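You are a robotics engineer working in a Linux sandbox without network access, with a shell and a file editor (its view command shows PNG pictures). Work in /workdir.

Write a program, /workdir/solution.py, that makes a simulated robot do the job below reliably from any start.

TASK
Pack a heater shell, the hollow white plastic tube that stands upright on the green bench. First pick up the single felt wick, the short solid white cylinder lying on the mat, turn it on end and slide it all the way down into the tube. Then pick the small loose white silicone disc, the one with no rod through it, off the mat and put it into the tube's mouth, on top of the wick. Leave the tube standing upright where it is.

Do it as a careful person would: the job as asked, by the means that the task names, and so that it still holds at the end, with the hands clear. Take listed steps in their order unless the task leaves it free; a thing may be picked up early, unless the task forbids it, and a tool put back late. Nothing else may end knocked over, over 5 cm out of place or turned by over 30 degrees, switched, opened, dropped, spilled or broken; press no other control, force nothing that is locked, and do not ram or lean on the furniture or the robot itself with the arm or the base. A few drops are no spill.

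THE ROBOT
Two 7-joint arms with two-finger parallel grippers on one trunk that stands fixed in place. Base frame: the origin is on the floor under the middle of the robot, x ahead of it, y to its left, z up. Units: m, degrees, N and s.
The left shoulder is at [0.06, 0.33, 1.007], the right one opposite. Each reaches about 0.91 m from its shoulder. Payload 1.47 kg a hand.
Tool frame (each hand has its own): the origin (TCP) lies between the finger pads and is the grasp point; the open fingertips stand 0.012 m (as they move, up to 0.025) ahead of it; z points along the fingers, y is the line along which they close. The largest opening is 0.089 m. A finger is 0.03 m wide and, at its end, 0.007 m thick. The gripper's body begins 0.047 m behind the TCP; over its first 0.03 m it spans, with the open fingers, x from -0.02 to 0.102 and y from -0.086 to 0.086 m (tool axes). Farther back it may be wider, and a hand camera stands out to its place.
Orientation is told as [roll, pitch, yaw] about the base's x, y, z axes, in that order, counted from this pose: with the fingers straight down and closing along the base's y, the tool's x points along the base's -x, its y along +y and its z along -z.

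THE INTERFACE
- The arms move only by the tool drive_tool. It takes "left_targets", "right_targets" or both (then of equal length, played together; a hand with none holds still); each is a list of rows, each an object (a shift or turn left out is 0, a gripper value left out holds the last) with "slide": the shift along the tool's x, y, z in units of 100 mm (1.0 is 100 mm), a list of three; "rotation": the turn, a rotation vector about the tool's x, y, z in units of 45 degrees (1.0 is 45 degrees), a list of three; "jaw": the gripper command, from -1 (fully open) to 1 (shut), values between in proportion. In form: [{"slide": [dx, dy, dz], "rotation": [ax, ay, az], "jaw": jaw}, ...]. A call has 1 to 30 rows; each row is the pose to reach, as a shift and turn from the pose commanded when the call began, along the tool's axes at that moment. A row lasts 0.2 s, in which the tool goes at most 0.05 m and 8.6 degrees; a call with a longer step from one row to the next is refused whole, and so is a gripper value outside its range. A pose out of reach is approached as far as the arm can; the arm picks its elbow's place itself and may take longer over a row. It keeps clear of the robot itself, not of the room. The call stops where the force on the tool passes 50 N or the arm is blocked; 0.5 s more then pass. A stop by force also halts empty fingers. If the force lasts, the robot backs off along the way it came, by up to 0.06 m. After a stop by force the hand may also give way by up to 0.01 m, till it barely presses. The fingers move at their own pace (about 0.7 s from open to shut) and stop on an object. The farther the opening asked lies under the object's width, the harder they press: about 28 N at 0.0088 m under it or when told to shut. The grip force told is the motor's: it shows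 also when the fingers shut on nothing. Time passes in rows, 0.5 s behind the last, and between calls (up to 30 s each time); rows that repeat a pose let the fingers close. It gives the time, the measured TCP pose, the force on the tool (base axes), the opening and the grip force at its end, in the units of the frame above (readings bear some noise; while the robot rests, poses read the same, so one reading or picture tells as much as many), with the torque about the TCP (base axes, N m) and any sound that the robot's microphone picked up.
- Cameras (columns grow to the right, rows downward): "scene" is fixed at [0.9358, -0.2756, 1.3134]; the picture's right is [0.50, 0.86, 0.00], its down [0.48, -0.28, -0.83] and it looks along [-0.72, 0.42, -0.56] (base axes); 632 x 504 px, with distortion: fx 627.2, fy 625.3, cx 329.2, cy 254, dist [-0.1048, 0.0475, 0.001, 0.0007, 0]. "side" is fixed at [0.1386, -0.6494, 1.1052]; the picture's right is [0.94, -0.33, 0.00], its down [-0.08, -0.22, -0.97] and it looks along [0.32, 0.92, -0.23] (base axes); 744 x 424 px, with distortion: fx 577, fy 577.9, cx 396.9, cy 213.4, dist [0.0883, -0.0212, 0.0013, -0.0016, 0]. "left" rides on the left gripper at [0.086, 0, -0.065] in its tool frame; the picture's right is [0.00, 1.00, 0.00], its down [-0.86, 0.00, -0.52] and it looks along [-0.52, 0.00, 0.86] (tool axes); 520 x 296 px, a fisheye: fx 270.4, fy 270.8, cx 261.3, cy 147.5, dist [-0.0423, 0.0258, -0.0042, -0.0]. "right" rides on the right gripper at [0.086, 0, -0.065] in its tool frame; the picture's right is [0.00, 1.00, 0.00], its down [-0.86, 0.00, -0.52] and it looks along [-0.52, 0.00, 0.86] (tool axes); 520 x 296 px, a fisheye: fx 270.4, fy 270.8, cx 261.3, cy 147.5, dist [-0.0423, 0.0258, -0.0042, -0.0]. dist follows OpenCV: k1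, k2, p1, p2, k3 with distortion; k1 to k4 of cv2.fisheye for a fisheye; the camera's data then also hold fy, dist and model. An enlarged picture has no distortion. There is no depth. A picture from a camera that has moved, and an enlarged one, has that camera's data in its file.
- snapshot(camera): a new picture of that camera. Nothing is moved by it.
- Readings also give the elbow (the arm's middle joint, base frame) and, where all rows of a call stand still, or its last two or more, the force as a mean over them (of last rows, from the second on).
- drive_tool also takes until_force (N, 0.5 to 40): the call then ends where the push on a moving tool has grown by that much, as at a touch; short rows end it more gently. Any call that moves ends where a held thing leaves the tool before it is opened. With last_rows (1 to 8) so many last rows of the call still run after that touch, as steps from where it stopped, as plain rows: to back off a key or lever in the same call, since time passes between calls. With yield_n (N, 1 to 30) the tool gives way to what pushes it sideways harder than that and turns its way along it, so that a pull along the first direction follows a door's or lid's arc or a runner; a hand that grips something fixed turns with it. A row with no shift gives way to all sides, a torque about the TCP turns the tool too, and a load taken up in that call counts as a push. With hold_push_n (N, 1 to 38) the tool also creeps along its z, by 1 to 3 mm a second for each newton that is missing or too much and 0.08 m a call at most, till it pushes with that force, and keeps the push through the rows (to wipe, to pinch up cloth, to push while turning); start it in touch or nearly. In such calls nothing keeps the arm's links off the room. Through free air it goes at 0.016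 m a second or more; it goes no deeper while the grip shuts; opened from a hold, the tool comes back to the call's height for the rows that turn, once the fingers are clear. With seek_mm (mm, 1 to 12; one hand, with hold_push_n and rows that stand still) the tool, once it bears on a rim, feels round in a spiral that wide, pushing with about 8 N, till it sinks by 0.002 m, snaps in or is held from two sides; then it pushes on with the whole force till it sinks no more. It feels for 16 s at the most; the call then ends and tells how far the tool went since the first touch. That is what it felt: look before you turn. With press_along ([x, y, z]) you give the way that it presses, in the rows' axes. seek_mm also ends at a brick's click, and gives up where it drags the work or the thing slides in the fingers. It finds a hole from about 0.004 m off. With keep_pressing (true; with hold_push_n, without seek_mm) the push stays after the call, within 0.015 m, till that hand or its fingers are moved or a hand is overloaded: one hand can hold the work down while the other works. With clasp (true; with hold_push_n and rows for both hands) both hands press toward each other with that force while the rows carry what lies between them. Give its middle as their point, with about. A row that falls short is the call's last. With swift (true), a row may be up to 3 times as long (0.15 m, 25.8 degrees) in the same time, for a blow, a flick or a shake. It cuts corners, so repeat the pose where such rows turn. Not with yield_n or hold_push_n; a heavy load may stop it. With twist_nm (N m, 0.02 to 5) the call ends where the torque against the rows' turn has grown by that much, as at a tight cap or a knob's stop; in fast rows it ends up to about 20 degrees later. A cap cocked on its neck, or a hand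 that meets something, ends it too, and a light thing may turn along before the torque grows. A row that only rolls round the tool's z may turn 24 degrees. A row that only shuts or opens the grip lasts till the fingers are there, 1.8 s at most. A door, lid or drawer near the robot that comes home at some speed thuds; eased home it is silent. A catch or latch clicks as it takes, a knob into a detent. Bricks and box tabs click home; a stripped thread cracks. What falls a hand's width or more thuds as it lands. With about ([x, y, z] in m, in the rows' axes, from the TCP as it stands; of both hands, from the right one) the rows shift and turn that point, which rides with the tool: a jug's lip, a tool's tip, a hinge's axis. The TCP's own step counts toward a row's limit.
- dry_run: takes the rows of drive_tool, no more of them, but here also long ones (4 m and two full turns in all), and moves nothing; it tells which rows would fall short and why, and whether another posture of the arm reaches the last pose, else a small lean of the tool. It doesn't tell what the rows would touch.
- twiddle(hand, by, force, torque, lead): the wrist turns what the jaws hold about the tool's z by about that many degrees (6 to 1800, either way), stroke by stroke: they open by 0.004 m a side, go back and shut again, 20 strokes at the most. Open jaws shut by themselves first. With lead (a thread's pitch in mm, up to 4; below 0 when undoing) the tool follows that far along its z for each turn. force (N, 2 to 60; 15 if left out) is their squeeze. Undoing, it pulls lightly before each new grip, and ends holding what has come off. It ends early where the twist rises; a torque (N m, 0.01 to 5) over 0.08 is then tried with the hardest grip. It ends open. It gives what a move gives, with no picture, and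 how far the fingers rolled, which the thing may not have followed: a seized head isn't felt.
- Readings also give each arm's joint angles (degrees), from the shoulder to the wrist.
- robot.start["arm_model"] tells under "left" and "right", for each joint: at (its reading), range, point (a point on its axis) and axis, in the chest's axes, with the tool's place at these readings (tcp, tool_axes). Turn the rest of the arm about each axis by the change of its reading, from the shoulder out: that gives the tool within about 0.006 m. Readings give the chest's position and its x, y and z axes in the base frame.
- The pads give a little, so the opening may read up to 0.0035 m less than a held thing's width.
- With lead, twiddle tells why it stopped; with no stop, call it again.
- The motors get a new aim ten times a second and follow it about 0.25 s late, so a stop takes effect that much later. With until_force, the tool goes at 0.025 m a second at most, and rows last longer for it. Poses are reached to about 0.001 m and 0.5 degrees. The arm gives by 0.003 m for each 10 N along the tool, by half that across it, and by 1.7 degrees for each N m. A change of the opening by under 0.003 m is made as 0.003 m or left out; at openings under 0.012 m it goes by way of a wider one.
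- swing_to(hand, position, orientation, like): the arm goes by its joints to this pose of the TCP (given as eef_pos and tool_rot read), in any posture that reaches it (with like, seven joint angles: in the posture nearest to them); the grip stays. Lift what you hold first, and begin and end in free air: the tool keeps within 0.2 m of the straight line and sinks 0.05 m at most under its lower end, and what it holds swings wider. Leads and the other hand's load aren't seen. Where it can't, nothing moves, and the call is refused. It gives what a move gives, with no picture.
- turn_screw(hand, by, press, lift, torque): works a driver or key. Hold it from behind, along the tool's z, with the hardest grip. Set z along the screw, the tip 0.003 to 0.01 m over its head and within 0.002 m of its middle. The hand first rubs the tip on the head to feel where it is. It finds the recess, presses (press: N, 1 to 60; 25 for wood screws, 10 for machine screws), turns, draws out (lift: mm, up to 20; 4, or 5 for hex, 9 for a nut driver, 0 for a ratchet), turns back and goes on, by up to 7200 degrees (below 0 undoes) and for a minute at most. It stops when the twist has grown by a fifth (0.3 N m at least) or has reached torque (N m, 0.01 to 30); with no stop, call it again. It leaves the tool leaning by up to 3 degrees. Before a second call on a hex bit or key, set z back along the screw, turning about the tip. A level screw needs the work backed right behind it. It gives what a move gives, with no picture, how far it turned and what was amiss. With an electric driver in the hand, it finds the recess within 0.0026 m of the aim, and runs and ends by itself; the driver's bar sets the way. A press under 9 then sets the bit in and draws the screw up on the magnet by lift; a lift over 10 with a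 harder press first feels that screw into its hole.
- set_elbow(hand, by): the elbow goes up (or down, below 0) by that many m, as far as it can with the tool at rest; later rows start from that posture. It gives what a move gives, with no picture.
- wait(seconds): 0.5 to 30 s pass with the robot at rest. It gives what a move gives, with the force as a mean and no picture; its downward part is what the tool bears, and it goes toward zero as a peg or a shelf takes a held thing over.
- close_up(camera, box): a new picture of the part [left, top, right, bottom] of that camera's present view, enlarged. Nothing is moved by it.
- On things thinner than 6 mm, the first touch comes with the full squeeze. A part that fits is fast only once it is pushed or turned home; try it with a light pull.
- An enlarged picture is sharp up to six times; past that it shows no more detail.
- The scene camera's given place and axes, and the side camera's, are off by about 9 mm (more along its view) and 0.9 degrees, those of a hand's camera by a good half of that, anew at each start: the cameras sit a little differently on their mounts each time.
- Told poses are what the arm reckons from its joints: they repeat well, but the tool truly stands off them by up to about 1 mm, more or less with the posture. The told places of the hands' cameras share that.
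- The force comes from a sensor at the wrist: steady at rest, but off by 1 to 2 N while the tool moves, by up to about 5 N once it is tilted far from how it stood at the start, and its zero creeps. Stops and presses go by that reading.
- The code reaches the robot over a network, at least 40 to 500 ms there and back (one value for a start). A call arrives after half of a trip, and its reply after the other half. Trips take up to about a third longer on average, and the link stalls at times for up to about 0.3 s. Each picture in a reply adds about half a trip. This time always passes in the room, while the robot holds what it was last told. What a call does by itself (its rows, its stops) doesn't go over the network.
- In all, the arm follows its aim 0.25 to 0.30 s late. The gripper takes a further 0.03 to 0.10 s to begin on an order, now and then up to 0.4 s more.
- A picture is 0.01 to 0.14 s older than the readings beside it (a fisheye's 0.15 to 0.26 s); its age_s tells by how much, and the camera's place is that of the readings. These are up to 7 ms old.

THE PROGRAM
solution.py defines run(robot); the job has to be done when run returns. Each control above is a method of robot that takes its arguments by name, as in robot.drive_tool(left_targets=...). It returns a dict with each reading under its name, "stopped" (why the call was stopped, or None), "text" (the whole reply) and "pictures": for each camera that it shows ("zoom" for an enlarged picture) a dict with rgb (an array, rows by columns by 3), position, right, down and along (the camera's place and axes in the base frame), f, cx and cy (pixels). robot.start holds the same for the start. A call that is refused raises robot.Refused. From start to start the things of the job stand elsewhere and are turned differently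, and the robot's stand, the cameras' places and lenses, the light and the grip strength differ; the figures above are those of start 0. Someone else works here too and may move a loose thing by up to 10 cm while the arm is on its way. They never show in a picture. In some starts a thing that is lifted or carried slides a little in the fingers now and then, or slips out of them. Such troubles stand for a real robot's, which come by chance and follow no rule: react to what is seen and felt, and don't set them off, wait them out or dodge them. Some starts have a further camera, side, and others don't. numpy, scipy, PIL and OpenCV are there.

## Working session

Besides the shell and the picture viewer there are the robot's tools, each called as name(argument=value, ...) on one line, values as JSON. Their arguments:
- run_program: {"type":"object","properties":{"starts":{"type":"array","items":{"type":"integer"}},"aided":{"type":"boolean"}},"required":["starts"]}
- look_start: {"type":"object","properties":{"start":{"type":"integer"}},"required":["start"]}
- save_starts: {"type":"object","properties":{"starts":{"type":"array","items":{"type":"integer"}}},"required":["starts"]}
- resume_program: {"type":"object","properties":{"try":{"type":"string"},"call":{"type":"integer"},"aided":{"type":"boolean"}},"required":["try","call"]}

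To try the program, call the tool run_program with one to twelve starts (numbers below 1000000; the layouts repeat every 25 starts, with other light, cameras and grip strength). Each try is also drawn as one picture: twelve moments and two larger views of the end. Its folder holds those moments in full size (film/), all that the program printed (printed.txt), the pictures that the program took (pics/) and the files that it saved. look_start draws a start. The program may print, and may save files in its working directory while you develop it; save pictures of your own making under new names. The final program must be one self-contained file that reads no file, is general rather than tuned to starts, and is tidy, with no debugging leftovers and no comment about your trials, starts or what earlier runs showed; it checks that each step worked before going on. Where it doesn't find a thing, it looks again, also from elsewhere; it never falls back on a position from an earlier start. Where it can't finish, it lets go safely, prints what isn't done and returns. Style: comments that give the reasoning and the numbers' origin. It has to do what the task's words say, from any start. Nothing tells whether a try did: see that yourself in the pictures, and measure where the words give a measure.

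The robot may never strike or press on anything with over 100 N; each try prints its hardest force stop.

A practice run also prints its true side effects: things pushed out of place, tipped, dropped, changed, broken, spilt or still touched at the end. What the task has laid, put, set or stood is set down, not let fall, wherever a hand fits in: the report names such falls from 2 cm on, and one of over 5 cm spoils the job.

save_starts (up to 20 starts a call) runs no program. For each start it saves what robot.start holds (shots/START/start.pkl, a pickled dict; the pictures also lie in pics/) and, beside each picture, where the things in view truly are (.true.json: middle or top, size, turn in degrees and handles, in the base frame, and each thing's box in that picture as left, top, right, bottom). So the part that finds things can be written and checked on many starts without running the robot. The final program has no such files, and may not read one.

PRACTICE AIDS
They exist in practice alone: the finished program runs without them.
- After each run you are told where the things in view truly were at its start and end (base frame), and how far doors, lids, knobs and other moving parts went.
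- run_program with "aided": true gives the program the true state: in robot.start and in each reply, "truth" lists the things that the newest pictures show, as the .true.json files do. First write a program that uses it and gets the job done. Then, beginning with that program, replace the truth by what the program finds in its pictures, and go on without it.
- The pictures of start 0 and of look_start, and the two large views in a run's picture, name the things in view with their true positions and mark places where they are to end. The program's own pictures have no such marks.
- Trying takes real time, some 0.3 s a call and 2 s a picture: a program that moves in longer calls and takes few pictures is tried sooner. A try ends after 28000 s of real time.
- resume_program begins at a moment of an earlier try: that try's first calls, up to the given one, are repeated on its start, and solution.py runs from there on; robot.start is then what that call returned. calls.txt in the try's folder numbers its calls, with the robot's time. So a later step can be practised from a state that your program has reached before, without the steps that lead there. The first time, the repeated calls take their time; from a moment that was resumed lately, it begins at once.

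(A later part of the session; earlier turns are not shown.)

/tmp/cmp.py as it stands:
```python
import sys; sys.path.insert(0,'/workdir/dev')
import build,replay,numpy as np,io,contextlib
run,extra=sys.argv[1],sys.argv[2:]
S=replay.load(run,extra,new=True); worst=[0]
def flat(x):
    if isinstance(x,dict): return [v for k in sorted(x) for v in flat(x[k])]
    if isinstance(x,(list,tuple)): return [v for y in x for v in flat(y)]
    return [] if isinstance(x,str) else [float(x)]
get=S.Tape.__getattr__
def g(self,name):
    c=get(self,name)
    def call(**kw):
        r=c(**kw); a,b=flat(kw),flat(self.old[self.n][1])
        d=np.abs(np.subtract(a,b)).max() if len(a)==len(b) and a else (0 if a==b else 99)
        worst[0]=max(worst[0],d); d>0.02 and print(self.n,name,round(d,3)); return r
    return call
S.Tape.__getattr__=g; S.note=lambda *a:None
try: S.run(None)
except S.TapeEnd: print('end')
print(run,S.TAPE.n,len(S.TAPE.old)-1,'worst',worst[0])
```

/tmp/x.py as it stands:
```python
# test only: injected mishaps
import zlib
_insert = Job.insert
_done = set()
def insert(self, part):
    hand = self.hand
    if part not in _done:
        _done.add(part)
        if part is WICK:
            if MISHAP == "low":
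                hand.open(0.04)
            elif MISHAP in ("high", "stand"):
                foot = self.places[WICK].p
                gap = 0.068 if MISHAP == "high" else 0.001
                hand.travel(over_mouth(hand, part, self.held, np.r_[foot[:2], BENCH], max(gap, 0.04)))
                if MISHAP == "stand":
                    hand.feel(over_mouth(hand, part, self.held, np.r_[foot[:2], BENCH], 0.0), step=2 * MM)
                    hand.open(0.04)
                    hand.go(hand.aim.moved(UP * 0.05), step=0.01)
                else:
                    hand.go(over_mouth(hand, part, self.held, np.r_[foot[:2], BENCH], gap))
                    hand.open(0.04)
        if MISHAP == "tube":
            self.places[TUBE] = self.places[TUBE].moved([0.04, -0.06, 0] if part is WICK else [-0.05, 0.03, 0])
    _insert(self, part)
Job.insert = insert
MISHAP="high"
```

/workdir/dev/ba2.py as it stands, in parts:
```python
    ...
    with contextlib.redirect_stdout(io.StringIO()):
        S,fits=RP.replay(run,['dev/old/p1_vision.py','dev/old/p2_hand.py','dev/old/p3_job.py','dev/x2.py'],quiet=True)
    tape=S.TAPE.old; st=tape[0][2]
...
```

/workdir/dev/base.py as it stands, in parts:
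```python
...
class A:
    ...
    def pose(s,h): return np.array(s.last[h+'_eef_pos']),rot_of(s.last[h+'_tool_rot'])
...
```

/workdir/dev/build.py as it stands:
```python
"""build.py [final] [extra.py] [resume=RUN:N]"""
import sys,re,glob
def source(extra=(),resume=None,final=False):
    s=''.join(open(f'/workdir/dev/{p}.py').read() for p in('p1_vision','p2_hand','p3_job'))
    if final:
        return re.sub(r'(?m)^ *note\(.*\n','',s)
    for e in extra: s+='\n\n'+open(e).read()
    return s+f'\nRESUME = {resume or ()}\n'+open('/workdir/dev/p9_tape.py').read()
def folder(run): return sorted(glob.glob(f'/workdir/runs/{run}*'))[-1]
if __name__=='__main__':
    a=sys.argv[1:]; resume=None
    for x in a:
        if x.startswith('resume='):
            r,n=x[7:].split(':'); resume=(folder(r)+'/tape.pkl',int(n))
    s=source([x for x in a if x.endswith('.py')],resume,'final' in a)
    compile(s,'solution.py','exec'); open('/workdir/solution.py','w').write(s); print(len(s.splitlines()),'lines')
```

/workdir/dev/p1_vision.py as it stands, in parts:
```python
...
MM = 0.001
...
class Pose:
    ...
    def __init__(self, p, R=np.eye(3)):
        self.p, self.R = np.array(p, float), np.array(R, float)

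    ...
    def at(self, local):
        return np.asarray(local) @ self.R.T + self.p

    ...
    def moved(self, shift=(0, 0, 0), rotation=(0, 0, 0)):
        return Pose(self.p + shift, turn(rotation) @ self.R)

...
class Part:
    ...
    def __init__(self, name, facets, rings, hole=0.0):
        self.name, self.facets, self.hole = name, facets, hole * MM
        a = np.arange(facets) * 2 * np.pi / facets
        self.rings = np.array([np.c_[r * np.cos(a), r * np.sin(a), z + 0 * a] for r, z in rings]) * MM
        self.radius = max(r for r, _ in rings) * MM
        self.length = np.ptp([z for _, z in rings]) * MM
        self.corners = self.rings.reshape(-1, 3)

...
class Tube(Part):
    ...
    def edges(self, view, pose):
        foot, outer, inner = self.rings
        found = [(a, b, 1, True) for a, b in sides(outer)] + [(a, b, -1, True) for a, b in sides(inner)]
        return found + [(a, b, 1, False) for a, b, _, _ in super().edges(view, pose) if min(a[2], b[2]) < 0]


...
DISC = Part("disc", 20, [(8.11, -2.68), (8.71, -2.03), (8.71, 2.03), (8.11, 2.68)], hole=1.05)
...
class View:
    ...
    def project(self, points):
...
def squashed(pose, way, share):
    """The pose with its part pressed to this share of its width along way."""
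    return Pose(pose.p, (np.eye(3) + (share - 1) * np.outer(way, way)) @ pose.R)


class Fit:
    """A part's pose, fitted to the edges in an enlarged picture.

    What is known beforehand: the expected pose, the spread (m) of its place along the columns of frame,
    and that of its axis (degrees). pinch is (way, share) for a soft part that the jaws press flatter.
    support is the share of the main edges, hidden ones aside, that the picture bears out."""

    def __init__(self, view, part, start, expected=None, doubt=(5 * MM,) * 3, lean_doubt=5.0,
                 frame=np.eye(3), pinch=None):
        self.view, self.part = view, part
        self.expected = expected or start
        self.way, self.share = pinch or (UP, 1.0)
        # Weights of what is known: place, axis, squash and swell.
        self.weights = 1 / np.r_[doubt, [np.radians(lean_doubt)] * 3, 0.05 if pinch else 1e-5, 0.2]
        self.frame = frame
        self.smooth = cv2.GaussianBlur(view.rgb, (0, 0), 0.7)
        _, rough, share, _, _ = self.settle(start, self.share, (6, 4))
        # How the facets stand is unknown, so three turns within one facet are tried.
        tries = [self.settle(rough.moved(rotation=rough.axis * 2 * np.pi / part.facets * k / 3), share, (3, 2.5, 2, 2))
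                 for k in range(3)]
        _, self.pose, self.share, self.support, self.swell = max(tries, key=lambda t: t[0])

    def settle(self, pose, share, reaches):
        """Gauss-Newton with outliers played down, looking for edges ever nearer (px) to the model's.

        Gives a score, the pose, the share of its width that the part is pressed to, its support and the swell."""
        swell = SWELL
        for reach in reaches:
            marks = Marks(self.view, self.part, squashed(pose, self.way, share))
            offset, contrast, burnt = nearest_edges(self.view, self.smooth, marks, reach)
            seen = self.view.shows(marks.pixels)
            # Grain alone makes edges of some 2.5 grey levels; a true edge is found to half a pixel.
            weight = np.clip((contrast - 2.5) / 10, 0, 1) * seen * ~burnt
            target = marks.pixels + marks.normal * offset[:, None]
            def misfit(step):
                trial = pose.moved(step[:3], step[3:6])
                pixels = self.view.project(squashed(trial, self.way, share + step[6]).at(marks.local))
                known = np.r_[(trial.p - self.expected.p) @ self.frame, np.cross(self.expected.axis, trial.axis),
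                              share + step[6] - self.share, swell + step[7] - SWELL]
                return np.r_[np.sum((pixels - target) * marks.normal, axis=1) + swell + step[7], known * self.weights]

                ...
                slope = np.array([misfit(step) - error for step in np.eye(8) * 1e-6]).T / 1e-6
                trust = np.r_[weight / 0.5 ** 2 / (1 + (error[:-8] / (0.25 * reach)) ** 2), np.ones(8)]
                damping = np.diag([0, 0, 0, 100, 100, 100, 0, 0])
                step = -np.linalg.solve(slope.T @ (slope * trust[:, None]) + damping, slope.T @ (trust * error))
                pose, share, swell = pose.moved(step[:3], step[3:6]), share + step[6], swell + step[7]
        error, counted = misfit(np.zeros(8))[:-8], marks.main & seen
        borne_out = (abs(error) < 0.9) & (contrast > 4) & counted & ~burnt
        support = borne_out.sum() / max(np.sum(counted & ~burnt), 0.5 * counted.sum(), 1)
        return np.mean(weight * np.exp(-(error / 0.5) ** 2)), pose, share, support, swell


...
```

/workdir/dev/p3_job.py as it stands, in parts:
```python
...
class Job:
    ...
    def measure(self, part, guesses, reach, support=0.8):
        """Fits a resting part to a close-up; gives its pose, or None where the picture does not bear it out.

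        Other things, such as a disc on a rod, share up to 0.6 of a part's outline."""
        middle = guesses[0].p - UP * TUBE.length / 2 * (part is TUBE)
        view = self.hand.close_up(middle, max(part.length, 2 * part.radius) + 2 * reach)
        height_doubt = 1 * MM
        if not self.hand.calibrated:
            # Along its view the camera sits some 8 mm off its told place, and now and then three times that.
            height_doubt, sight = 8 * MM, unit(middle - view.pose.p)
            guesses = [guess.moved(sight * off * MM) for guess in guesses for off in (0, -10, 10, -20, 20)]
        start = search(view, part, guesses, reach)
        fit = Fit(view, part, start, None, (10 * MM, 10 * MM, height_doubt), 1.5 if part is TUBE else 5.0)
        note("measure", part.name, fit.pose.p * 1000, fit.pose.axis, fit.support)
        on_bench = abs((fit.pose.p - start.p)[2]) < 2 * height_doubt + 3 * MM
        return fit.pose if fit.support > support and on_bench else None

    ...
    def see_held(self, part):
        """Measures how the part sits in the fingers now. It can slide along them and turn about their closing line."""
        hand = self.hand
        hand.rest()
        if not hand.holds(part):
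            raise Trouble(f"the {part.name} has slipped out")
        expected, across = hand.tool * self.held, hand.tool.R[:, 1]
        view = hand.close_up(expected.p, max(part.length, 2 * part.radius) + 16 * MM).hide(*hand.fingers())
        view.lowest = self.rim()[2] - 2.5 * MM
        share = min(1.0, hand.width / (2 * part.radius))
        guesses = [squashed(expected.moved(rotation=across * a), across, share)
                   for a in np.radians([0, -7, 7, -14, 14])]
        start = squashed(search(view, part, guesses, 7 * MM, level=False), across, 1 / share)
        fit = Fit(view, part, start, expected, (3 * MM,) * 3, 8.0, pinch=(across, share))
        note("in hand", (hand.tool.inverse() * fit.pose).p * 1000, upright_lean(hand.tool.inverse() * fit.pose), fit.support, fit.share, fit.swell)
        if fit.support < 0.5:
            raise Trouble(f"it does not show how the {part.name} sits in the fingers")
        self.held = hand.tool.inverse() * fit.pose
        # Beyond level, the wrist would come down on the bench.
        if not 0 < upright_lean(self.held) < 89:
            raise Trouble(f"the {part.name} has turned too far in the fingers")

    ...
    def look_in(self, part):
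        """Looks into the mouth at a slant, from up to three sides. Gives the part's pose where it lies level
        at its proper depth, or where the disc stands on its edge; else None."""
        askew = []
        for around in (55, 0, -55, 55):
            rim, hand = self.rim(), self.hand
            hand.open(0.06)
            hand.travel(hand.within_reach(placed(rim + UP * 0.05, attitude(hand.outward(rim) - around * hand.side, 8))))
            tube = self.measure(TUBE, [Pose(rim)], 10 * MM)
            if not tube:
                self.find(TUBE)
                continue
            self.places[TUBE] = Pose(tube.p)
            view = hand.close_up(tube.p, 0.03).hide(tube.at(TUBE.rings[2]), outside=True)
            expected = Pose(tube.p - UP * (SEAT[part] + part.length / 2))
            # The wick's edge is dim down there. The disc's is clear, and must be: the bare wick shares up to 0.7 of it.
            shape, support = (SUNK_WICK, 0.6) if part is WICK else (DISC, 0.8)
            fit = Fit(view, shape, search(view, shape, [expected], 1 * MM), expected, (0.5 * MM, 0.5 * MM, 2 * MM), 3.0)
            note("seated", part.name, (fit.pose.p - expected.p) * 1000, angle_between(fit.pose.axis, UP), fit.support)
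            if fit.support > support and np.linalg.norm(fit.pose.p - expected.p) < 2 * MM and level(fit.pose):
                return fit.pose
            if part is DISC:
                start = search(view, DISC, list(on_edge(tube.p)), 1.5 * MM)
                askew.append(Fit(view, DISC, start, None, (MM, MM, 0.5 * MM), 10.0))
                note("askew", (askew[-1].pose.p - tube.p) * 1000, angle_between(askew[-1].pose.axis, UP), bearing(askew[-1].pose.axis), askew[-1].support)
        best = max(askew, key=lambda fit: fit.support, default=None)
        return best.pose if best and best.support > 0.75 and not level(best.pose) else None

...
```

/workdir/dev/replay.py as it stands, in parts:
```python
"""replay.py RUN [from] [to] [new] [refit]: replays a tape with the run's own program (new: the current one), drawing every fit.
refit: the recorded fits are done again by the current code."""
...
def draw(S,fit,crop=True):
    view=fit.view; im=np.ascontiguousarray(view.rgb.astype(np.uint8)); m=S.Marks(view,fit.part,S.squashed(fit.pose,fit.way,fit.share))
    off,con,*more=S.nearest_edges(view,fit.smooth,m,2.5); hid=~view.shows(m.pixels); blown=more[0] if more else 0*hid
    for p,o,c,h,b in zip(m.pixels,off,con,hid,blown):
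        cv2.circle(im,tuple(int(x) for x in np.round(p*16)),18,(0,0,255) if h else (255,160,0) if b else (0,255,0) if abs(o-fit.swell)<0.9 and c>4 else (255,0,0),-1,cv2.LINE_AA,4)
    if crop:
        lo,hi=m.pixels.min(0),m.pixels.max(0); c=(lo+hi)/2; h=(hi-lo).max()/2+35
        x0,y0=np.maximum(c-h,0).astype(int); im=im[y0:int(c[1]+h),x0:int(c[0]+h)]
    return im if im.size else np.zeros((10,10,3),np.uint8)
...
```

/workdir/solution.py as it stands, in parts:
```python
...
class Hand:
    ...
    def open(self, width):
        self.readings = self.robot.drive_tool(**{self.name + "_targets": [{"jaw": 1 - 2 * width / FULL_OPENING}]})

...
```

```bash
cd /workdir; python3 - <<'E'
def edit(p,pairs):
    p='/workdir/dev/'+p; s=open(p).read()
    for a,b in pairs:
        assert s.count(a)==1,a
        s=s.replace(a,b)
    open(p,'w').write(s)
edit('p1_vision.py',[
('        foot, outer, inner = self.rings\n','        _, outer, inner = self.rings\n'),
('''the spread (m) of its place along the columns of frame,
    and that of its axis (degrees). pinch''','''the spread (m) of its place along x, y and z,
    and that of its axis (degrees). pinch'''),
('''    def __init__(self, view, part, start, expected=None, doubt=(5 * MM,) * 3, lean_doubt=5.0,
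                 frame=np.eye(3), pinch=None):
''','''    def __init__(self, view, part, start, expected, doubt, lean_doubt, pinch=None):
'''),
('        self.view, self.part = view, part\n        self.expected = expected or start\n','        self.view, self.part, self.expected = view, part, expected\n'),
('        self.frame = frame\n',''),
('        _, rough, share, _, _ = self','        _, rough, share, _ = self'),
('_, self.pose, self.share, self.support, self.swell = max','_, self.pose, _, self.support = max'),
('pressed to, its support and the swell."""','pressed to, and its support."""'),
('''                trial = pose.moved(step[:3], step[3:6])
                pixels = self.view.project(squashed(trial, self.way, share + step[6]).at(marks.local))
                known = np.r_[(trial.p - self.expected.p) @ self.frame, np.cross(self.expected.axis, trial.axis),
''','''                moved = pose.moved(step[:3], step[3:6])
                pixels = self.view.project(squashed(moved, self.way, share + step[6]).at(marks.local))
                known = np.r_[moved.p - self.expected.p, np.cross(self.expected.axis, moved.axis),
'''),
('pose, share, support, swell\n','pose, share, support\n'),
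])
edit('p3_job.py',[
('Fit(view, part, start, None, (10','Fit(view, part, start, start, (10'),
('Fit(view, DISC, start, None, (MM','Fit(view, DISC, start, start, (MM'),
('fit.support, fit.share, fit.swell)','fit.support)'),
])
edit('replay.py',[('abs(o-fit.swell)','abs(o-getattr(fit,"swell",S.SWELL))')])
E
python3 /tmp/cmp.py 028_start17 /tmp/x.py; python3 dev/build.py final; sed -n '565,830p' solution.py
```

```text
[53] While packing the wick: the wick has slipped out
[202] Done: the wick is at the bottom of the tube and the disc lies on it.
028_start17 203 203 worst 0
1083 lines
        middle = np.clip(wide.project(place), half + 0.5, wide.size - half - 0.5)
        reply = self.robot.close_up(camera=self.name, box=np.r_[middle - half, middle + half].tolist())
        return View(reply["pictures"]["zoom"], wide.pose)

    def fingers(self):
        """The corners of each finger's last 45 mm, where they stand now."""
        faces = self.width / 2 + np.array([0, 8 * MM])
        return [self.tool.at(box((-HALF_FINGER, HALF_FINGER), sign * faces, (TIP, TIP - 45 * MM))) for sign in (1, -1)]


# ---------------------------------------------------------------- the job

# The finger's corner on the side away from the camera; the grips are laid out from it.
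HEEL = np.array([-HALF_FINGER, 0.0, TIP])
# How far under the rim each part's top comes to rest: the bore is 48 mm deep, the wick 36 mm long, the disc 5 mm thick.
SEAT = {WICK: 12 * MM, DISC: 6.6 * MM}
# The opening asked for a grip. It presses the felt with some 5 N and the silicone with 8 N, far over their weight.
GRIP = {WICK: 11 * MM, DISC: 14 * MM}
# By this much the fingers open wider than a part, to come down round it or to let go of it.
SLACK = 12 * MM
# For each part: so many attempts in all, and so many searches of the whole bench in vain.
ATTEMPTS, SEARCHES = 8, 3


def resting_poses(part, place, fallen):
    """How a part can rest on the bench there: the wick on its side and the disc flat; after a fall, either way."""
    foot = np.r_[place[:2], BENCH]
    if part is TUBE:
        return [Pose(foot + UP * TUBE.length)]
    on_end = [Pose(foot + UP * part.length / 2)]
    on_side = [lying(foot + UP * part.radius, degrees) for degrees in range(0, 180, 10)]
    return on_end + on_side if fallen else on_side if part is WICK else on_end


def level(pose):
    return abs(pose.axis[2]) > np.cos(np.radians(10))


def on_edge(rim):
    """The ways in which the disc can stand or lean on its edge on top of the wick."""
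    for tilt in np.radians([35, 50, 65, 78, 90]):
        height = DISC.radius * np.sin(tilt) + DISC.length / 2 * np.cos(tilt)
        for degrees in range(0, 360, 10):
            yield Pose(rim + UP * (height - SEAT[WICK]), turn(heading(degrees) * tilt))


def grips(part, pose):
    """Ways to grip a resting part: (drawback, tool pose, the part's pose with its axis to the end that goes up).

    A drawback counts like so many millimetres less room round the fingers."""
    foot = np.r_[pose.p[:2], BENCH]
    if abs(pose.axis[2]) < 0.5:
        # A lying wick is taken by its last 14 mm, so that 22 mm go into the tube before the fingers reach the rim.
        # The 7 degree lean keeps the wrist off the bench once the wick is on end.
        # The fingers' low corner clears the mat by 1 mm.
        height = 2 * HALF_FINGER * np.sin(np.radians(7)) + 1 * MM
        for azimuth in (bearing(pose.axis), bearing(-pose.axis)):
            place = foot + heading(azimuth) * (WICK.length / 2 - 14 * MM) + UP * height
            yield 0.0, placed(place, attitude(azimuth, -7), HEEL), lying(foot + UP * WICK.radius, azimuth)
        return
    # An upright part is taken near the heel, with the fingers leaning: only the heel comes near the bench
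    # or the rim, the camera looks down steeply, and the arm reaches farther.
    # Of the disc only 1 mm stands out under the fingers, so that it is still held after sliding a little.
    back, height = (2.5 * MM, 1 * MM) if part is DISC else (5 * MM, WICK.length - 14 * MM)
    for lean, drawback in ((20, 0.0), (26, 3.0), (33, 8.0)):
        for azimuth in range(0, 360, 10):
            tool = placed(foot - heading(azimuth) * back + UP * height, attitude(azimuth, lean), HEEL)
            yield drawback, tool, Pose(foot + UP * part.length / 2)


def upright_lean(held):
    """The lean of the tool that stands a held part on end."""
    return np.degrees(np.arctan2(held.axis[0], -held.axis[2]))


def over_mouth(hand, part, held, rim, gap, back=0.0):
    """The tool pose that holds a part upright, its lower end gap over the rim, and drawn back from it by back."""
    lean = upright_lean(held)
    # A level tool straight out from the shoulder would stretch the wrist flat, where the arm flips its posture.
    azimuth = hand.outward(rim) + (-55 * hand.side if lean > 45 else 0)
    axes = attitude(azimuth, lean)
    axes = turn(np.cross(axes @ held.axis, UP)) @ axes
    return placed(rim - heading(azimuth) * back + UP * (gap + part.length / 2), axes, held.p)


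class Job:
    def __init__(self, robot):
        self.refused = robot.Refused
        self.hands = [Hand(robot, "right"), Hand(robot, "left")]
        self.hand = None
        # Where each part was last seen at rest; for the tube, the middle of its mouth.
        self.places = {}
        # While a part is held: its pose in the tool frame, and the tool pose that would put it back.
        self.held = self.put_back = None
        # What has been lifted may have fallen since, and so may lie in other ways than at first.
        self.lifted = set()

    # -------- finding

    def use(self, hand):
        """One hand works at a time; the other waits high up beside its shoulder."""
        if not self.hand:
            for each in self.hands:
                each.unwind()
        if hand is not self.hand:
            self.hand = hand
            next(other for other in self.hands if other is not hand).park()
            hand.straighten()

    def overlook(self, place):
        """Puts the camera 0.33 m over a place, which then lies in the part of the picture clear of the fingers."""
        hand = self.hand
        lookout = placed(np.r_[place[:2], BENCH + 0.33], attitude(hand.outward(place), 19), hand.mount.p)
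        hand.travel(hand.within_reach(lookout))

    def measure(self, part, guesses, reach, support=0.8):
        """Fits a resting part to a close-up; gives its pose, or None where the picture does not bear it out.

        Other things, such as a disc on a rod, share up to 0.6 of a part's outline."""
        middle = guesses[0].p - UP * TUBE.length / 2 * (part is TUBE)
        view = self.hand.close_up(middle, max(part.length, 2 * part.radius) + 2 * reach)
        height_doubt = 1 * MM
        if not self.hand.calibrated:
            # Along its view the camera sits some 8 mm off its told place, and now and then three times that.
            height_doubt, sight = 8 * MM, unit(middle - view.pose.p)
            guesses = [guess.moved(sight * off * MM) for guess in guesses for off in (0, -10, 10, -20, 20)]
        start = search(view, part, guesses, reach)
        fit = Fit(view, part, start, start, (10 * MM, 10 * MM, height_doubt), 1.5 if part is TUBE else 5.0)
        on_bench = abs((fit.pose.p - start.p)[2]) < 2 * height_doubt + 3 * MM
        return fit.pose if fit.support > support and on_bench else None

    def spot(self, part):
        """Looks for a part from where the hand is. Gives its pose or None, and the plan of the bench."""
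        plan = Plan(self.hand.snapshot())
        camera = plan.view.pose.p
        sizes = {TUBE: [(TUBE.length, 2 * TUBE.radius)], DISC: [(DISC.length, 2 * DISC.radius)],
                 WICK: [(2 * WICK.radius, WICK.length), (WICK.length, 2 * WICK.radius)]}[part]
        # At a slant the tube's blob tells its place poorly, and the far side of its rim is white on white.
        # Nothing else shares over 0.4 of its edges.
        reach, support = (30 * MM, 0.6) if part is TUBE else (15 * MM, 0.8)
        # What lies in the tube's mouth is not to be taken for a part on the mat.
        tried = [self.places[TUBE].p] if part is not TUBE and TUBE in self.places else []
        for misfit, place in sorted((c for size in sizes for c in plan.candidates(*size)), key=lambda c: c[0]):
            # A misfit of 1.3 is a patch nearly twice as long and twice as wide as the part.
            if misfit > 1.3 or len(tried) == 6:
                break
            fresh = all(np.linalg.norm(np.cross(unit(place - camera), other - camera)) > 12 * MM for other in tried)
            spare = max(hand.spare_reach(placed(place, attitude(hand.outward(place), 33))) for hand in self.hands)
            if fresh and spare > -0.02:
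                tried.append(place)
                pose = self.measure(part, resting_poses(part, place, part in self.lifted), reach, support)
                if pose:
                    self.places[part] = pose
                    return pose, plan
        return None, plan

    def find(self, part):
        """Looks where the part was last seen, then from lookouts over all of the bench that the hands reach.

        A picture covers some 0.2 m along the arm and 0.7 m across it."""
        hands = sorted(self.hands, key=lambda hand: hand is not self.hand)
        for hand in hands[:1] if self.held else hands:
            self.use(hand)
            last = [self.places[part].p] if part in self.places else []
            lookouts = [hand.shoulder + heading(-25 * hand.side) * distance for distance in (0.66, 0.52, 0.80, 0.38)]
            for place in last + lookouts:
                self.overlook(place)
                if self.spot(part)[0]:
                    return self.places[part]
        raise Lost(f"the {part.name} is nowhere to be seen")

    def rim(self):
        return (self.places.get(TUBE) or self.find(TUBE)).p

    def calibrate(self):
        """The camera sits some 5 mm off its told place. Seen from five sides the tube has to come out
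        in one spot and upright, which gives the camera's true pose on the tool, and the rim's place."""
        hand, seen, step = self.hand, [], np.zeros(6)
        hand.open(0.06)
        rim = self.places.pop(TUBE).p

        def misfit(x):
            mount = hand.told_mount * Pose(x[:3], turn(x[3:6]))
            errors = [x[:3] / (np.array([4, 4, 10]) * MM), x[3:6] / np.radians(0.6),
                      [(x[8] - BENCH - TUBE.length) / MM]]
            for tool, local in seen:
                camera = tool * mount
                # The rim is seen to 0.1 mm across the line of sight and 0.4 mm along it, the axis only at a slant.
                slant = np.linalg.norm(np.cross(unit(local.p), local.axis))
                errors += [(camera.at(local.p) - x[6:]) @ camera.R / (np.array([0.1, 0.1, 0.4]) * MM),
                           (camera.R @ local.axis)[:2] / np.radians(0.5 if slant > 0.2 else 5.0)]
            return np.concatenate(errors)

        for around, lean, height in ((0, 10, 0.06), (-55, 15, 0.03), (100, 10, 0.03), (55, 15, 0.03), (55, 40, 0.04)):
            axes = attitude(hand.outward(rim) - around * hand.side, lean)
            pose = placed(np.r_[rim[:2], BENCH + TUBE.length + height], axes)
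            if hand.spare_reach(pose) < 5 * MM:
                continue
            hand.go(pose) if seen else hand.travel(pose)
            tube = self.measure(TUBE, [Pose(rim)], 15 * MM)
            if tube:
                seen.append((hand.tool, (hand.tool * hand.mount).inverse() * tube))
                solved = least_squares(misfit, np.r_[step, tube.p], x_scale=MM)
                step, rim = solved.x[:6], solved.x[6:]
                hand.mount = hand.told_mount * Pose(step[:3], turn(step[3:]))
        if len(seen) < 3 or abs(solved.fun).max() > 6:
            hand.mount = hand.told_mount
            raise Trouble("the views of the tube do not agree")
        hand.calibrated = True
        self.places[TUBE] = Pose(rim)

    def take_up(self, hand):
        """Makes a hand ready for fine work."""
        self.use(hand)
        if not hand.calibrated:
            self.calibrate()
        hand.straighten()

    # -------- picking

    def reachable_grips(self, hand, part, pose):
        """The grips that this hand can take and bring to the tube, as (drawback, tool pose)."""
        for drawback, tool, upright in grips(part, pose):
            over = over_mouth(hand, part, tool.inverse() * upright, self.places[TUBE].p, 20 * MM)
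            spare = min(hand.spare_reach(p) for p in (tool, tool.moved(UP * TRAVEL_HEIGHT), over))
            if spare > 8 * MM:
                swivel = abs(hand.angles(tool.R)[0] - hand.outward(tool.p))
                yield drawback + 0.03 * swivel + 0.3 * max(30 - spare / MM, 0), tool

    def roomiest_grip(self, part, pose, plan, opening):
        """The grip whose low parts keep farthest from everything else; the tube, which tips easily, counts most."""
        cells = Plan.place(np.stack(np.indices(Plan.SHAPE), -1))
        # What is not mat counts as a thing as high as the tube, bar specks, and the part itself with its blur.
        own = np.linalg.norm((cells - pose.p)[..., :2], axis=-1) < max(part.length / 2, part.radius) + 10 * MM
        taken = cv2.morphologyEx((~plan.mat & ~own).astype(np.uint8), cv2.MORPH_OPEN, np.ones((4, 4), np.uint8))
        outside, inside = (cv2.distanceTransform(mask, cv2.DIST_L2, 5) for mask in (1 - taken, taken))
        room = (outside - inside) * Plan.CELL
        # The fingertips, the knuckles above them, and the camera.
        half = opening / 2
        points = np.concatenate([box((-HALF_FINGER, 0, HALF_FINGER), (-half - out, -half, half, half + out), (z,))
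                                 for out, z in ((8 * MM, TIP), (16 * MM, 0.005), (28 * MM, -0.02))]
                                + [box((0.06, 0.08, 0.102), (-0.02, 0, 0.02), (-0.047,))])

        def cost(option):
            drawback, tool = option
            spots = tool.at(points)
            above = spots[:, 2] - BENCH - TUBE.length - 3 * MM
            to_tube = np.linalg.norm((spots - self.places[TUBE].p)[:, :2], axis=1) - TUBE.radius
            others, tube = (np.maximum(gap, above).min() / MM for gap in (room[Plan.cell(spots)], to_tube))
            return drawback - min(others, 15) - 3 * min(tube, 15)

        options = list(self.reachable_grips(self.hand, part, pose))
        if not options:
            raise Trouble(f"the {part.name} has been moved out of this hand's reach")
        return min(options, key=cost)[1]

    def grip_anew(self, part, tool, reach, support):
        """Measures the part once more. Gives the grip that is most like tool, and the part's pose."""
        seen = self.measure(part, [self.places[part]], reach, support)
        if not seen:
            raise Trouble(f"the {part.name} has been moved")
        self.places[part] = seen
        return min(grips(part, seen), key=lambda grip: np.linalg.norm(grip[1].R - tool.R))[1:]

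    def feel_bench(self, tool):
        """Touches the bench beside the part; gives its height over BENCH, as this arm reckons it here."""
```

run_program(starts=[202,203,204,205,206,207,208,209,210,212,214,215])

```text
start 202: the program ran to its end; ended at 183 s after 130 calls; force stops 0; side effects: none; picture: runs/030_start202/film.png
truly, at the start (base frame, m): fibre wick middle [0.509, -0.056, 0.758], turned 45.0 degrees; first shell bore top [0.615, -0.021, 0.752], turned -45.0 degrees; plastic shell middle [0.615, -0.021, 0.775], turned -45.0 degrees
truly, at the end (base frame, m): fibre wick middle [0.615, -0.021, 0.77], turned 164.0 degrees; first shell bore top [0.615, -0.021, 0.752], turned -45.0 degrees; silicone disc middle [0.615, -0.021, 0.791], turned 17.0 degrees; top left small parts cabinet drawer middle [0.77, 0.411, 0.984], slid to 0.0 (shut 0.0, open 0.125)
truly, parts that move: top left small parts cabinet drawer slides from 0 (shut) to 125 (open) mm: 0 at the start, 0 to 0 on the way, 0 at the end; middle third small parts cabinet drawer slides from 0 (shut) to 125 (open) mm: 0 at the start, 0 to 0 on the way, 0 at the end; middle right small parts cabinet drawer slides from 0 (shut) to 125 (open) mm: 0 at the start, 0 to 0 on the way, 0 at the end; bottom third small parts cabinet drawer slides from 0 (shut) to 125 (open) mm: 0 at the start, 0 to 0 on the way, 0 at the end; top third small parts cabinet drawer slides from 0 (shut) to 125 (open) mm: 0 at the start, 0 to 0 on the way, 0 at the end; middle second small parts cabinet drawer slides from 0 (shut) to 125 (open) mm: 0 at the start, 0 to 0 on the way, 0 at the end; bottom right small parts cabinet drawer slides from 0 (shut) to 125 (open) mm: 0 at the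 start, 0 to 0 on the way, 0 at the end; bottom second small parts cabinet drawer slides from 0 (shut) to 125 (open) mm: 0 at the start, 0 to 0 on the way, 0 at the end
Done: the wick is at the bottom of the tube and the disc lies on it.

start 203: the program ran to its end; ended at 209 s after 145 calls; force stops 0; side effects: none; picture: runs/030_start203/film.png
truly, at the start (base frame, m): fibre wick middle [0.544, 0.049, 0.758], turned 45.0 degrees; first shell bore top [0.651, 0.085, 0.752], turned -45.0 degrees; plastic shell middle [0.651, 0.085, 0.775], turned -45.0 degrees
truly, at the end (base frame, m): fibre wick middle [0.65, 0.085, 0.77], turned 171.0 degrees; first shell bore top [0.651, 0.085, 0.752], turned -45.0 degrees; silicone disc middle [0.651, 0.085, 0.791], turned 111.0 degrees
truly, parts that move: middle third small parts cabinet drawer slides from 0 (shut) to 125 (open) mm: 0 at the start, 0 to 0 on the way, 0 at the end; bottom third small parts cabinet drawer slides from 0 (shut) to 125 (open) mm: 0 at the start, 0 to 0 on the way, 0 at the end; middle second small parts cabinet drawer slides from 0 (shut) to 125 (open) mm: 0 at the start, 0 to 0 on the way, 0 at the end; middle right small parts cabinet drawer slides from 0 (shut) to 125 (open) mm: 0 at the start, 0 to 0 on the way, 0 at the end; top third small parts cabinet drawer slides from 0 (shut) to 125 (open) mm: 0 at the start, 0 to 0 on the way, 0 at the end; bottom second small parts cabinet drawer slides from 0 (shut) to 125 (open) mm: 0 at the start, 0 to 0 on the way, 0 at the end; bottom right small parts cabinet drawer slides from 0 (shut) to 125 (open) mm: 0 at the start, 0 to 0 on the way, 0 at the end
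Done: the wick is at the bottom of the tube and the disc lies on it.

start 204: the program ran to its end; ended at 302 s after 258 calls; force stops 0; side effects: none; picture: runs/030_start204/film.png
truly, at the start (base frame, m): fibre wick middle [0.509, 0.085, 0.758], turned 45.0 degrees; first shell bore top [0.615, 0.12, 0.752], turned -45.0 degrees; plastic shell middle [0.615, 0.12, 0.775], turned -45.0 degrees; sleeve tub lid middle [0.707, 0.283, 0.798], turned -44.0 degrees; sleeve tub middle [0.707, 0.283, 0.775], turned -44.0 degrees
truly, at the end (base frame, m): fibre wick middle [0.616, 0.122, 0.77], turned 177.0 degrees; first shell bore top [0.616, 0.121, 0.752], turned -44.0 degrees; silicone disc middle [0.616, 0.121, 0.791], turned 25.0 degrees
truly, parts that move: middle third small parts cabinet drawer slides from 0 (shut) to 125 (open) mm: 0 at the start, 0 to 0 on the way, 0 at the end; bottom third small parts cabinet drawer slides from 0 (shut) to 125 (open) mm: 0 at the start, 0 to 0 on the way, 0 at the end; middle right small parts cabinet drawer slides from 0 (shut) to 125 (open) mm: 0 at the start, 0 to 0 on the way, 0 at the end; middle second small parts cabinet drawer slides from 0 (shut) to 125 (open) mm: 0 at the start, 0 to 0 on the way, 0 at the end; top third small parts cabinet drawer slides from 0 (shut) to 125 (open) mm: 0 at the start, 0 to 0 on the way, 0 at the end; bottom right small parts cabinet drawer slides from 0 (shut) to 125 (open) mm: 0 at the start, 0 to 0 on the way, 0 at the end; bottom second small parts cabinet drawer slides from 0 (shut) to 125 (open) mm: 0 at the start, 0 to 0 on the way, 0 at the end
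While packing the disc: the disc does not go in
Done: the wick is at the bottom of the tube and the disc lies on it.

start 205: the program ran to its end; ended at 198 s after 129 calls; force stops 0; side effects: none; picture: runs/030_start205/film.png
truly, at the start (base frame, m): fibre wick middle [0.438, 0.014, 0.758], turned 45.0 degrees; first shell bore top [0.544, 0.05, 0.752], turned -45.0 degrees; plastic shell middle [0.544, 0.05, 0.775], turned -45.0 degrees; sleeve tub lid middle [0.637, 0.212, 0.798], turned -44.0 degrees
truly, at the end (base frame, m): fibre wick middle [0.544, 0.05, 0.77], turned 172.0 degrees; first shell bore top [0.544, 0.05, 0.752], turned -45.0 degrees; silicone disc middle [0.544, 0.049, 0.791], turned -155.0 degrees; top left small parts cabinet drawer middle [0.7, 0.482, 0.984], slid to 0.0 (shut 0.0, open 0.125); plastic shell middle [0.669, 0.451, 0.869], turned 45.0 degrees; plastic shell middle [0.69, 0.472, 0.869], turned 49.0 degrees; middle left small parts cabinet drawer middle [0.7, 0.482, 0.887], slid to 0.0 (shut 0.0, open 0.125); top second small parts cabinet drawer middle [0.768, 0.413, 0.984], slid to 0.0 (shut 0.0, open 0.125); plastic shell middle [0.711, 0.493, 0.869], turned 53.0 degrees
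truly, parts that move: top left small parts cabinet drawer slides from 0 (shut) to 125 (open) mm: 0 at the start, 0 to 0 on the way, 0 at the end; middle left small parts cabinet drawer slides from 0 (shut) to 125 (open) mm: 0 at the start, 0 to 0 on the way, 0 at the end; top second small parts cabinet drawer slides from 0 (shut) to 125 (open) mm: 0 at the start, 0 to 0 on the way, 0 at the end; middle third small parts cabinet drawer slides from 0 (shut) to 125 (open) mm: 0 at the start, 0 to 0 on the way, 0 at the end; middle right small parts cabinet drawer slides from 0 (shut) to 125 (open) mm: 0 at the start, 0 to 0 on the way, 0 at the end; bottom third small parts cabinet drawer slides from 0 (shut) to 125 (open) mm: 0 at the start, 0 to 0 on the way, 0 at the end; top third small parts cabinet drawer slides from 0 (shut) to 125 (open) mm: 0 at the start, 0 to 0 on the way, 0 at the end; top right small parts cabinet drawer slides from 0 (shut) to 125 (open) mm: 0 at the start, 0 to 0 on the way, 0 at the end
Done: the wick is at the bottom of the tube and the disc lies on it.

start 206: the program ran to its end; ended at 171 s after 127 calls; force stops 0; side effects: none; picture: runs/030_start206/film.png
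truly, at the start (base frame, m): fibre wick middle [0.474, 0.05, 0.758], turned 45.0 degrees; first shell bore top [0.58, 0.085, 0.752], turned -45.0 degrees; plastic shell middle [0.58, 0.085, 0.775], turned -45.0 degrees; sleeve tub lid middle [0.672, 0.247, 0.798], turned -44.0 degrees; sleeve tub middle [0.672, 0.247, 0.775], turned -44.0 degrees; plastic shell middle [0.704, 0.486, 0.869], turned 45.0 degrees; top left small parts cabinet drawer middle [0.735, 0.517, 0.984], slid to 0.0 (shut 0.0, open 0.125)
truly, at the end (base frame, m): fibre wick middle [0.581, 0.085, 0.77], turned -180.0 degrees; first shell bore top [0.58, 0.085, 0.752], turned -45.0 degrees; silicone disc middle [0.58, 0.085, 0.791], turned -25.0 degrees; top left small parts cabinet drawer middle [0.735, 0.517, 0.984], slid to 0.0 (shut 0.0, open 0.125); plastic shell middle [0.704, 0.486, 0.869], turned 45.0 degrees
truly, parts that move: top left small parts cabinet drawer slides from 0 (shut) to 125 (open) mm: 0 at the start, 0 to 0 on the way, 0 at the end; middle third small parts cabinet drawer slides from 0 (shut) to 125 (open) mm: 0 at the start, 0 to 0 on the way, 0 at the end; middle right small parts cabinet drawer slides from 0 (shut) to 125 (open) mm: 0 at the start, 0 to 0 on the way, 0 at the end; bottom third small parts cabinet drawer slides from 0 (shut) to 125 (open) mm: 0 at the start, 0 to 0 on the way, 0 at the end; top third small parts cabinet drawer slides from 0 (shut) to 125 (open) mm: 0 at the start, 0 to 0 on the way, 0 at the end; middle second small parts cabinet drawer slides from 0 (shut) to 125 (open) mm: 0 at the start, 0 to 0 on the way, 0 at the end; bottom right small parts cabinet drawer slides from 0 (shut) to 125 (open) mm: 0 at the start, 0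 to 0 on the way, 0 at the end; top right small parts cabinet drawer slides from 0 (shut) to 125 (open) mm: 0 at the start, 0 to 0 on the way, 0 at the end
Done: the wick is at the bottom of the tube and the disc lies on it.

start 207: the program ran to its end; ended at 285 s after 226 calls; force stops 0; side effects: none; picture: runs/030_start207/film.png
truly, at the start (base frame, m): fibre wick middle [0.544, 0.05, 0.758], turned 45.0 degrees; first shell bore top [0.651, 0.085, 0.752], turned -45.0 degrees; plastic shell middle [0.651, 0.085, 0.775], turned -45.0 degrees; sleeve tub lid middle [0.743, 0.247, 0.798], turned -44.0 degrees; sleeve tub middle [0.743, 0.247, 0.775], turned -44.0 degrees
truly, at the end (base frame, m): fibre wick middle [0.651, 0.085, 0.77], turned 170.0 degrees; first shell bore top [0.65, 0.085, 0.752], turned -45.0 degrees; silicone disc middle [0.65, 0.085, 0.791], turned -67.0 degrees
truly, parts that move: bottom third small parts cabinet drawer slides from 0 (shut) to 125 (open) mm: 0 at the start, 0 to 0 on the way, 0 at the end; middle second small parts cabinet drawer slides from 0 (shut) to 125 (open) mm: 0 at the start, 0 to 0 on the way, 0 at the end; bottom second small parts cabinet drawer slides from 0 (shut) to 125 (open) mm: 0 at the start, 0 to 0 on the way, 0 at the end; bottom right small parts cabinet drawer slides from 0 (shut) to 125 (open) mm: 0 at the start, 0 to 0 on the way, 0 at the end; bottom left small parts cabinet drawer slides from 0 (shut) to 125 (open) mm: 0 at the start, 0 to 0 on the way, 0 at the end; middle left small parts cabinet drawer slides from 0 (shut) to 125 (open) mm: 0 at the start, 0 to 0 on the way, 0 at the end
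While packing the disc: too little of the disc stands out of the fingers
Done: the wick is at the bottom of the tube and the disc lies on it.

start 208: the program ran to its end; ended at 200 s after 137 calls; force stops 0; side effects: none; picture: runs/030_start208/film.png
truly, at the start (base frame, m): fibre wick middle [0.509, 0.014, 0.758], turned 45.0 degrees; first shell bore top [0.615, 0.05, 0.752], turned -45.0 degrees; sleeve tub lid middle [0.707, 0.212, 0.798], turned -44.0 degrees; plastic shell middle [0.615, 0.05, 0.775], turned -45.0 degrees; sleeve tub middle [0.707, 0.212, 0.775], turned -44.0 degrees
truly, at the end (base frame, m): fibre wick middle [0.615, 0.05, 0.77], turned 166.0 degrees; first shell bore top [0.615, 0.05, 0.752], turned -45.0 degrees; silicone disc middle [0.615, 0.05, 0.791], turned -75.0 degrees; top left small parts cabinet drawer middle [0.77, 0.482, 0.984], slid to 0.0 (shut 0.0, open 0.125)
truly, parts that move: top left small parts cabinet drawer slides from 0 (shut) to 125 (open) mm: 0 at the start, 0 to 0 on the way, 0 at the end; middle third small parts cabinet drawer slides from 0 (shut) to 125 (open) mm: 0 at the start, 0 to 0 on the way, 0 at the end; bottom third small parts cabinet drawer slides from 0 (shut) to 125 (open) mm: 0 at the start, 0 to 0 on the way, 0 at the end; middle second small parts cabinet drawer slides from 0 (shut) to 125 (open) mm: 0 at the start, 0 to 0 on the way, 0 at the end; middle right small parts cabinet drawer slides from 0 (shut) to 125 (open) mm: 0 at the start, 0 to 0 on the way, 0 at the end; top third small parts cabinet drawer slides from 0 (shut) to 125 (open) mm: 0 at the start, 0 to 0 on the way, 0 at the end; bottom second small parts cabinet drawer slides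 from 0 (shut) to 125 (open) mm: 0 at the start, 0 to 0 on the way, 0 at the end; bottom right small parts cabinet drawer slides from 0 (shut) to 125 (open) mm: 0 at the start, 0 to 0 on the way, 0 at the end
Done: the wick is at the bottom of the tube and the disc lies on it.

start 209: the program ran to its end; ended at 170 s after 135 calls; force stops 0; side effects: none; picture: runs/030_start209/film.png
truly, at the start (base frame, m): fibre wick middle [0.509, -0.056, 0.758], turned 45.0 degrees; first shell bore top [0.615, -0.021, 0.752], turned -45.0 degrees; plastic shell middle [0.615, -0.021, 0.775], turned -45.0 degrees; sleeve tub lid middle [0.707, 0.141, 0.798], turned -44.0 degrees; sleeve tub middle [0.707, 0.141, 0.775], turned -44.0 degrees; plastic shell middle [0.739, 0.38, 0.869], turned 45.0 degrees
truly, at the end (base frame, m): fibre wick middle [0.616, -0.021, 0.77], turned 168.0 degrees; first shell bore top [0.615, -0.021, 0.752], turned -45.0 degrees; silicone disc middle [0.616, -0.021, 0.791], turned -44.0 degrees; top left small parts cabinet drawer middle [0.77, 0.411, 0.984], slid to 0.0 (shut 0.0, open 0.125)
truly, parts that move: top left small parts cabinet drawer slides from 0 (shut) to 125 (open) mm: 0 at the start, 0 to 0 on the way, 0 at the end; middle third small parts cabinet drawer slides from 0 (shut) to 125 (open) mm: 0 at the start, 0 to 0 on the way, 0 at the end; middle second small parts cabinet drawer slides from 0 (shut) to 125 (open) mm: 0 at the start, 0 to 0 on the way, 0 at the end; bottom third small parts cabinet drawer slides from 0 (shut) to 125 (open) mm: 0 at the start, 0 to 0 on the way, 0 at the end; top third small parts cabinet drawer slides from 0 (shut) to 125 (open) mm: 0 at the start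, 0 to 0 on the way, 0 at the end; middle right small parts cabinet drawer slides from 0 (shut) to 125 (open) mm: 0 at the start, 0 to 0 on the way, 0 at the end; bottom right small parts cabinet drawer slides from 0 (shut) to 125 (open) mm: 0 at the start, 0 to 0 on the way, 0 at the end
Done: the wick is at the bottom of the tube and the disc lies on it.

start 210: the program ran to its end; ended at 216 s after 146 calls; force stops 0; side effects: none; picture: runs/030_start210/film.png
truly, at the start (base frame, m): fibre wick middle [0.509, 0.014, 0.758], turned 45.0 degrees; first shell bore top [0.615, 0.05, 0.752], turned -45.0 degrees; plastic shell middle [0.615, 0.05, 0.775], turned -45.0 degrees; sleeve tub lid middle [0.707, 0.212, 0.798], turned -44.0 degrees; sleeve tub middle [0.707, 0.212, 0.775], turned -44.0 degrees; plastic shell middle [0.739, 0.451, 0.869], turned 45.0 degrees
truly, at the end (base frame, m): fibre wick middle [0.616, 0.05, 0.77], turned 168.0 degrees; first shell bore top [0.615, 0.05, 0.752], turned -45.0 degrees; silicone disc middle [0.615, 0.049, 0.791], turned 43.0 degrees; top left small parts cabinet drawer middle [0.77, 0.482, 0.984], slid to 0.0 (shut 0.0, open 0.125)
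truly, parts that move: top left small parts cabinet drawer slides from 0 (shut) to 125 (open) mm: 0 at the start, 0 to 0 on the way, 0 at the end; middle third small parts cabinet drawer slides from 0 (shut) to 125 (open) mm: 0 at the start, 0 to 0 on the way, 0 at the end; middle second small parts cabinet drawer slides from 0 (shut) to 125 (open) mm: 0 at the start, 0 to 0 on the way, 0 at the end; bottom third small parts cabinet drawer slides from 0 (shut) to 125 (open) mm: 0 at the start, 0 to 0 on the way, 0 at the end; top third small parts cabinet drawer slides from 0 (shut) to 125 (open) mm: 0 at the start, 0 to 0 on the way, 0 at the end; middle right small parts cabinet drawer slides from 0 (shut) to 125 (open) mm: 0 at the start, 0 to 0 on the way, 0 at the end; bottom second small parts cabinet drawer slides from 0 (shut) to 125 (open) mm: 0 at the start, 0 to 0 on the way, 0 at the end; bottom right small parts cabinet drawer slides from 0 (shut) to 125 (open) mm: 0 at the start, 0 to 0 on the way, 0 at the end
Done: the wick is at the bottom of the tube and the disc lies on it.

start 212: the program ran to its end; ended at 174 s after 127 calls; force stops 0; side effects: none; picture: runs/030_start212/film.png
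truly, at the start (base frame, m): fibre wick middle [0.474, 0.05, 0.758], turned 45.0 degrees; first shell bore top [0.58, 0.085, 0.752], turned -45.0 degrees; plastic shell middle [0.58, 0.085, 0.775], turned -45.0 degrees; sleeve tub lid middle [0.672, 0.247, 0.798], turned -44.0 degrees; sleeve tub middle [0.672, 0.247, 0.775], turned -44.0 degrees
truly, at the end (base frame, m): fibre wick middle [0.58, 0.086, 0.77], turned 176.0 degrees; first shell bore top [0.58, 0.085, 0.752], turned -45.0 degrees; silicone disc middle [0.58, 0.085, 0.791], turned -122.0 degrees; top left small parts cabinet drawer middle [0.735, 0.517, 0.984], slid to 0.0 (shut 0.0, open 0.125); plastic shell middle [0.704, 0.486, 0.869], turned 45.0 degrees
truly, parts that move: top left small parts cabinet drawer slides from 0 (shut) to 125 (open) mm: 0 at the start, 0 to 0 on the way, 0 at the end; middle third small parts cabinet drawer slides from 0 (shut) to 125 (open) mm: 0 at the start, 0 to 0 on the way, 0 at the end; middle right small parts cabinet drawer slides from 0 (shut) to 125 (open) mm: 0 at the start, 0 to 0 on the way, 0 at the end; bottom third small parts cabinet drawer slides from 0 (shut) to 125 (open) mm: 0 at the start, 0 to 0 on the way, 0 at the end; middle second small parts cabinet drawer slides from 0 (shut) to 125 (open) mm: 0 at the start, 0 to 0 on the way, 0 at the end; bottom right small parts cabinet drawer slides from 0 (shut) to 125 (open) mm: 0 at the start, 0 to 0 on the way, 0 at the end
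Done: the wick is at the bottom of the tube and the disc lies on it.

start 214: the program ran to its end; ended at 174 s after 133 calls; force stops 0; side effects: none; picture: runs/030_start214/film.png
truly, at the start (base frame, m): fibre wick middle [0.544, -0.021, 0.758], turned 45.0 degrees; first shell bore top [0.651, 0.014, 0.752], turned -45.0 degrees; silicone disc middle [0.767, -0.088, 0.753], turned 1.0 degrees; plastic shell middle [0.651, 0.014, 0.775], turned -45.0 degrees; sleeve tub lid middle [0.743, 0.176, 0.798], turned -44.0 degrees; sleeve tub middle [0.743, 0.176, 0.775], turned -44.0 degrees
truly, at the end (base frame, m): fibre wick middle [0.651, 0.014, 0.77], turned 164.0 degrees; first shell bore top [0.651, 0.014, 0.752], turned -45.0 degrees; silicone disc middle [0.65, 0.014, 0.791], turned 13.0 degrees
truly, parts that move: middle third small parts cabinet drawer slides from 0 (shut) to 125 (open) mm: 0 at the start, 0 to 0 on the way, 0 at the end; middle right small parts cabinet drawer slides from 0 (shut) to 125 (open) mm: 0 at the start, 0 to 0 on the way, 0 at the end; bottom third small parts cabinet drawer slides from 0 (shut) to 125 (open) mm: 0 at the start, 0 to 0 on the way, 0 at the end; top third small parts cabinet drawer slides from 0 (shut) to 125 (open) mm: 0 at the start, 0 to 0 on the way, 0 at the end; middle second small parts cabinet drawer slides from 0 (shut) to 125 (open) mm: 0 at the start, 0 to 0 on the way, 0 at the end; bottom right small parts cabinet drawer slides from 0 (shut) to 125 (open) mm: 0 at the start, 0 to 0 on the way, 0 at the end
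Done: the wick is at the bottom of the tube and the disc lies on it.

start 215: the program ran to its end; ended at 595 s after 460 calls; force stops 0; side effects: kit shell was pushed out of place; picture: runs/030_start215/film.png
truly, at the start (base frame, m): fibre wick middle [0.544, -0.021, 0.758], turned 45.0 degrees; first shell bore top [0.651, 0.014, 0.752], turned -45.0 degrees; sleeve tub lid middle [0.743, 0.176, 0.798], turned -44.0 degrees; plastic shell middle [0.651, 0.014, 0.775], turned -45.0 degrees; sleeve tub middle [0.743, 0.176, 0.775], turned -44.0 degrees; top left small parts cabinet drawer middle [0.806, 0.446, 0.984], slid to 0.0 (shut 0.0, open 0.125); plastic shell middle [0.775, 0.415, 0.869], turned 45.0 degrees
truly, at the end (base frame, m): fibre wick middle [0.573, 0.01, 0.759], turned -165.0 degrees; first shell bore top [0.578, -0.008, 0.76], turned 15.0 degrees; silicone disc middle [0.56, 0.055, 0.753], turned -75.0 degrees
truly, parts that move: top left small parts cabinet drawer slides from 0 (shut) to 125 (open) mm: 0 at the start, 0 to 0 on the way, 0 at the end; middle third small parts cabinet drawer slides from 0 (shut) to 125 (open) mm: 0 at the start, 0 to 0 on the way, 0 at the end; middle right small parts cabinet drawer slides from 0 (shut) to 125 (open) mm: 0 at the start, 0 to 0 on the way, 0 at the end; bottom third small parts cabinet drawer slides from 0 (shut) to 125 (open) mm: 0 at the start, 0 to 0 on the way, 0 at the end; middle second small parts cabinet drawer slides from 0 (shut) to 125 (open) mm: 0 at the start, 0 to 0 on the way, 0 at the end; top third small parts cabinet drawer slides from 0 (shut) to 125 (open) mm: 0 at the start, 0 to 0 on the way, 0 at the end; bottom second small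 parts cabinet drawer slides from 0 (shut) to 125 (open) mm: 0 at the start, 0 to 0 on the way, 0 at the end; bottom right small parts cabinet drawer slides from 0 (shut) to 125 (open) mm: 0 at the start, 0 to 0 on the way, 0 at the end
While packing the disc: the tube's mouth does not show
While packing the disc: the right arm stopped: the pose was not reached
While packing the disc: the right arm stopped: stopped in row 4 (right hand): the held thing left the tool; the commanded pose is now the measured one
While packing the disc: the tube is nowhere to be seen
While packing the disc: the tube is nowhere to be seen
While packing the disc: the tube is nowhere to be seen
While packing the disc: the tube is nowhere to be seen
While packing the disc: the tube is nowhere to be seen
While packing the disc: the tube is nowhere to be seen
Not done: the wick is in the tube, but the disc is not seen lying on it.
```

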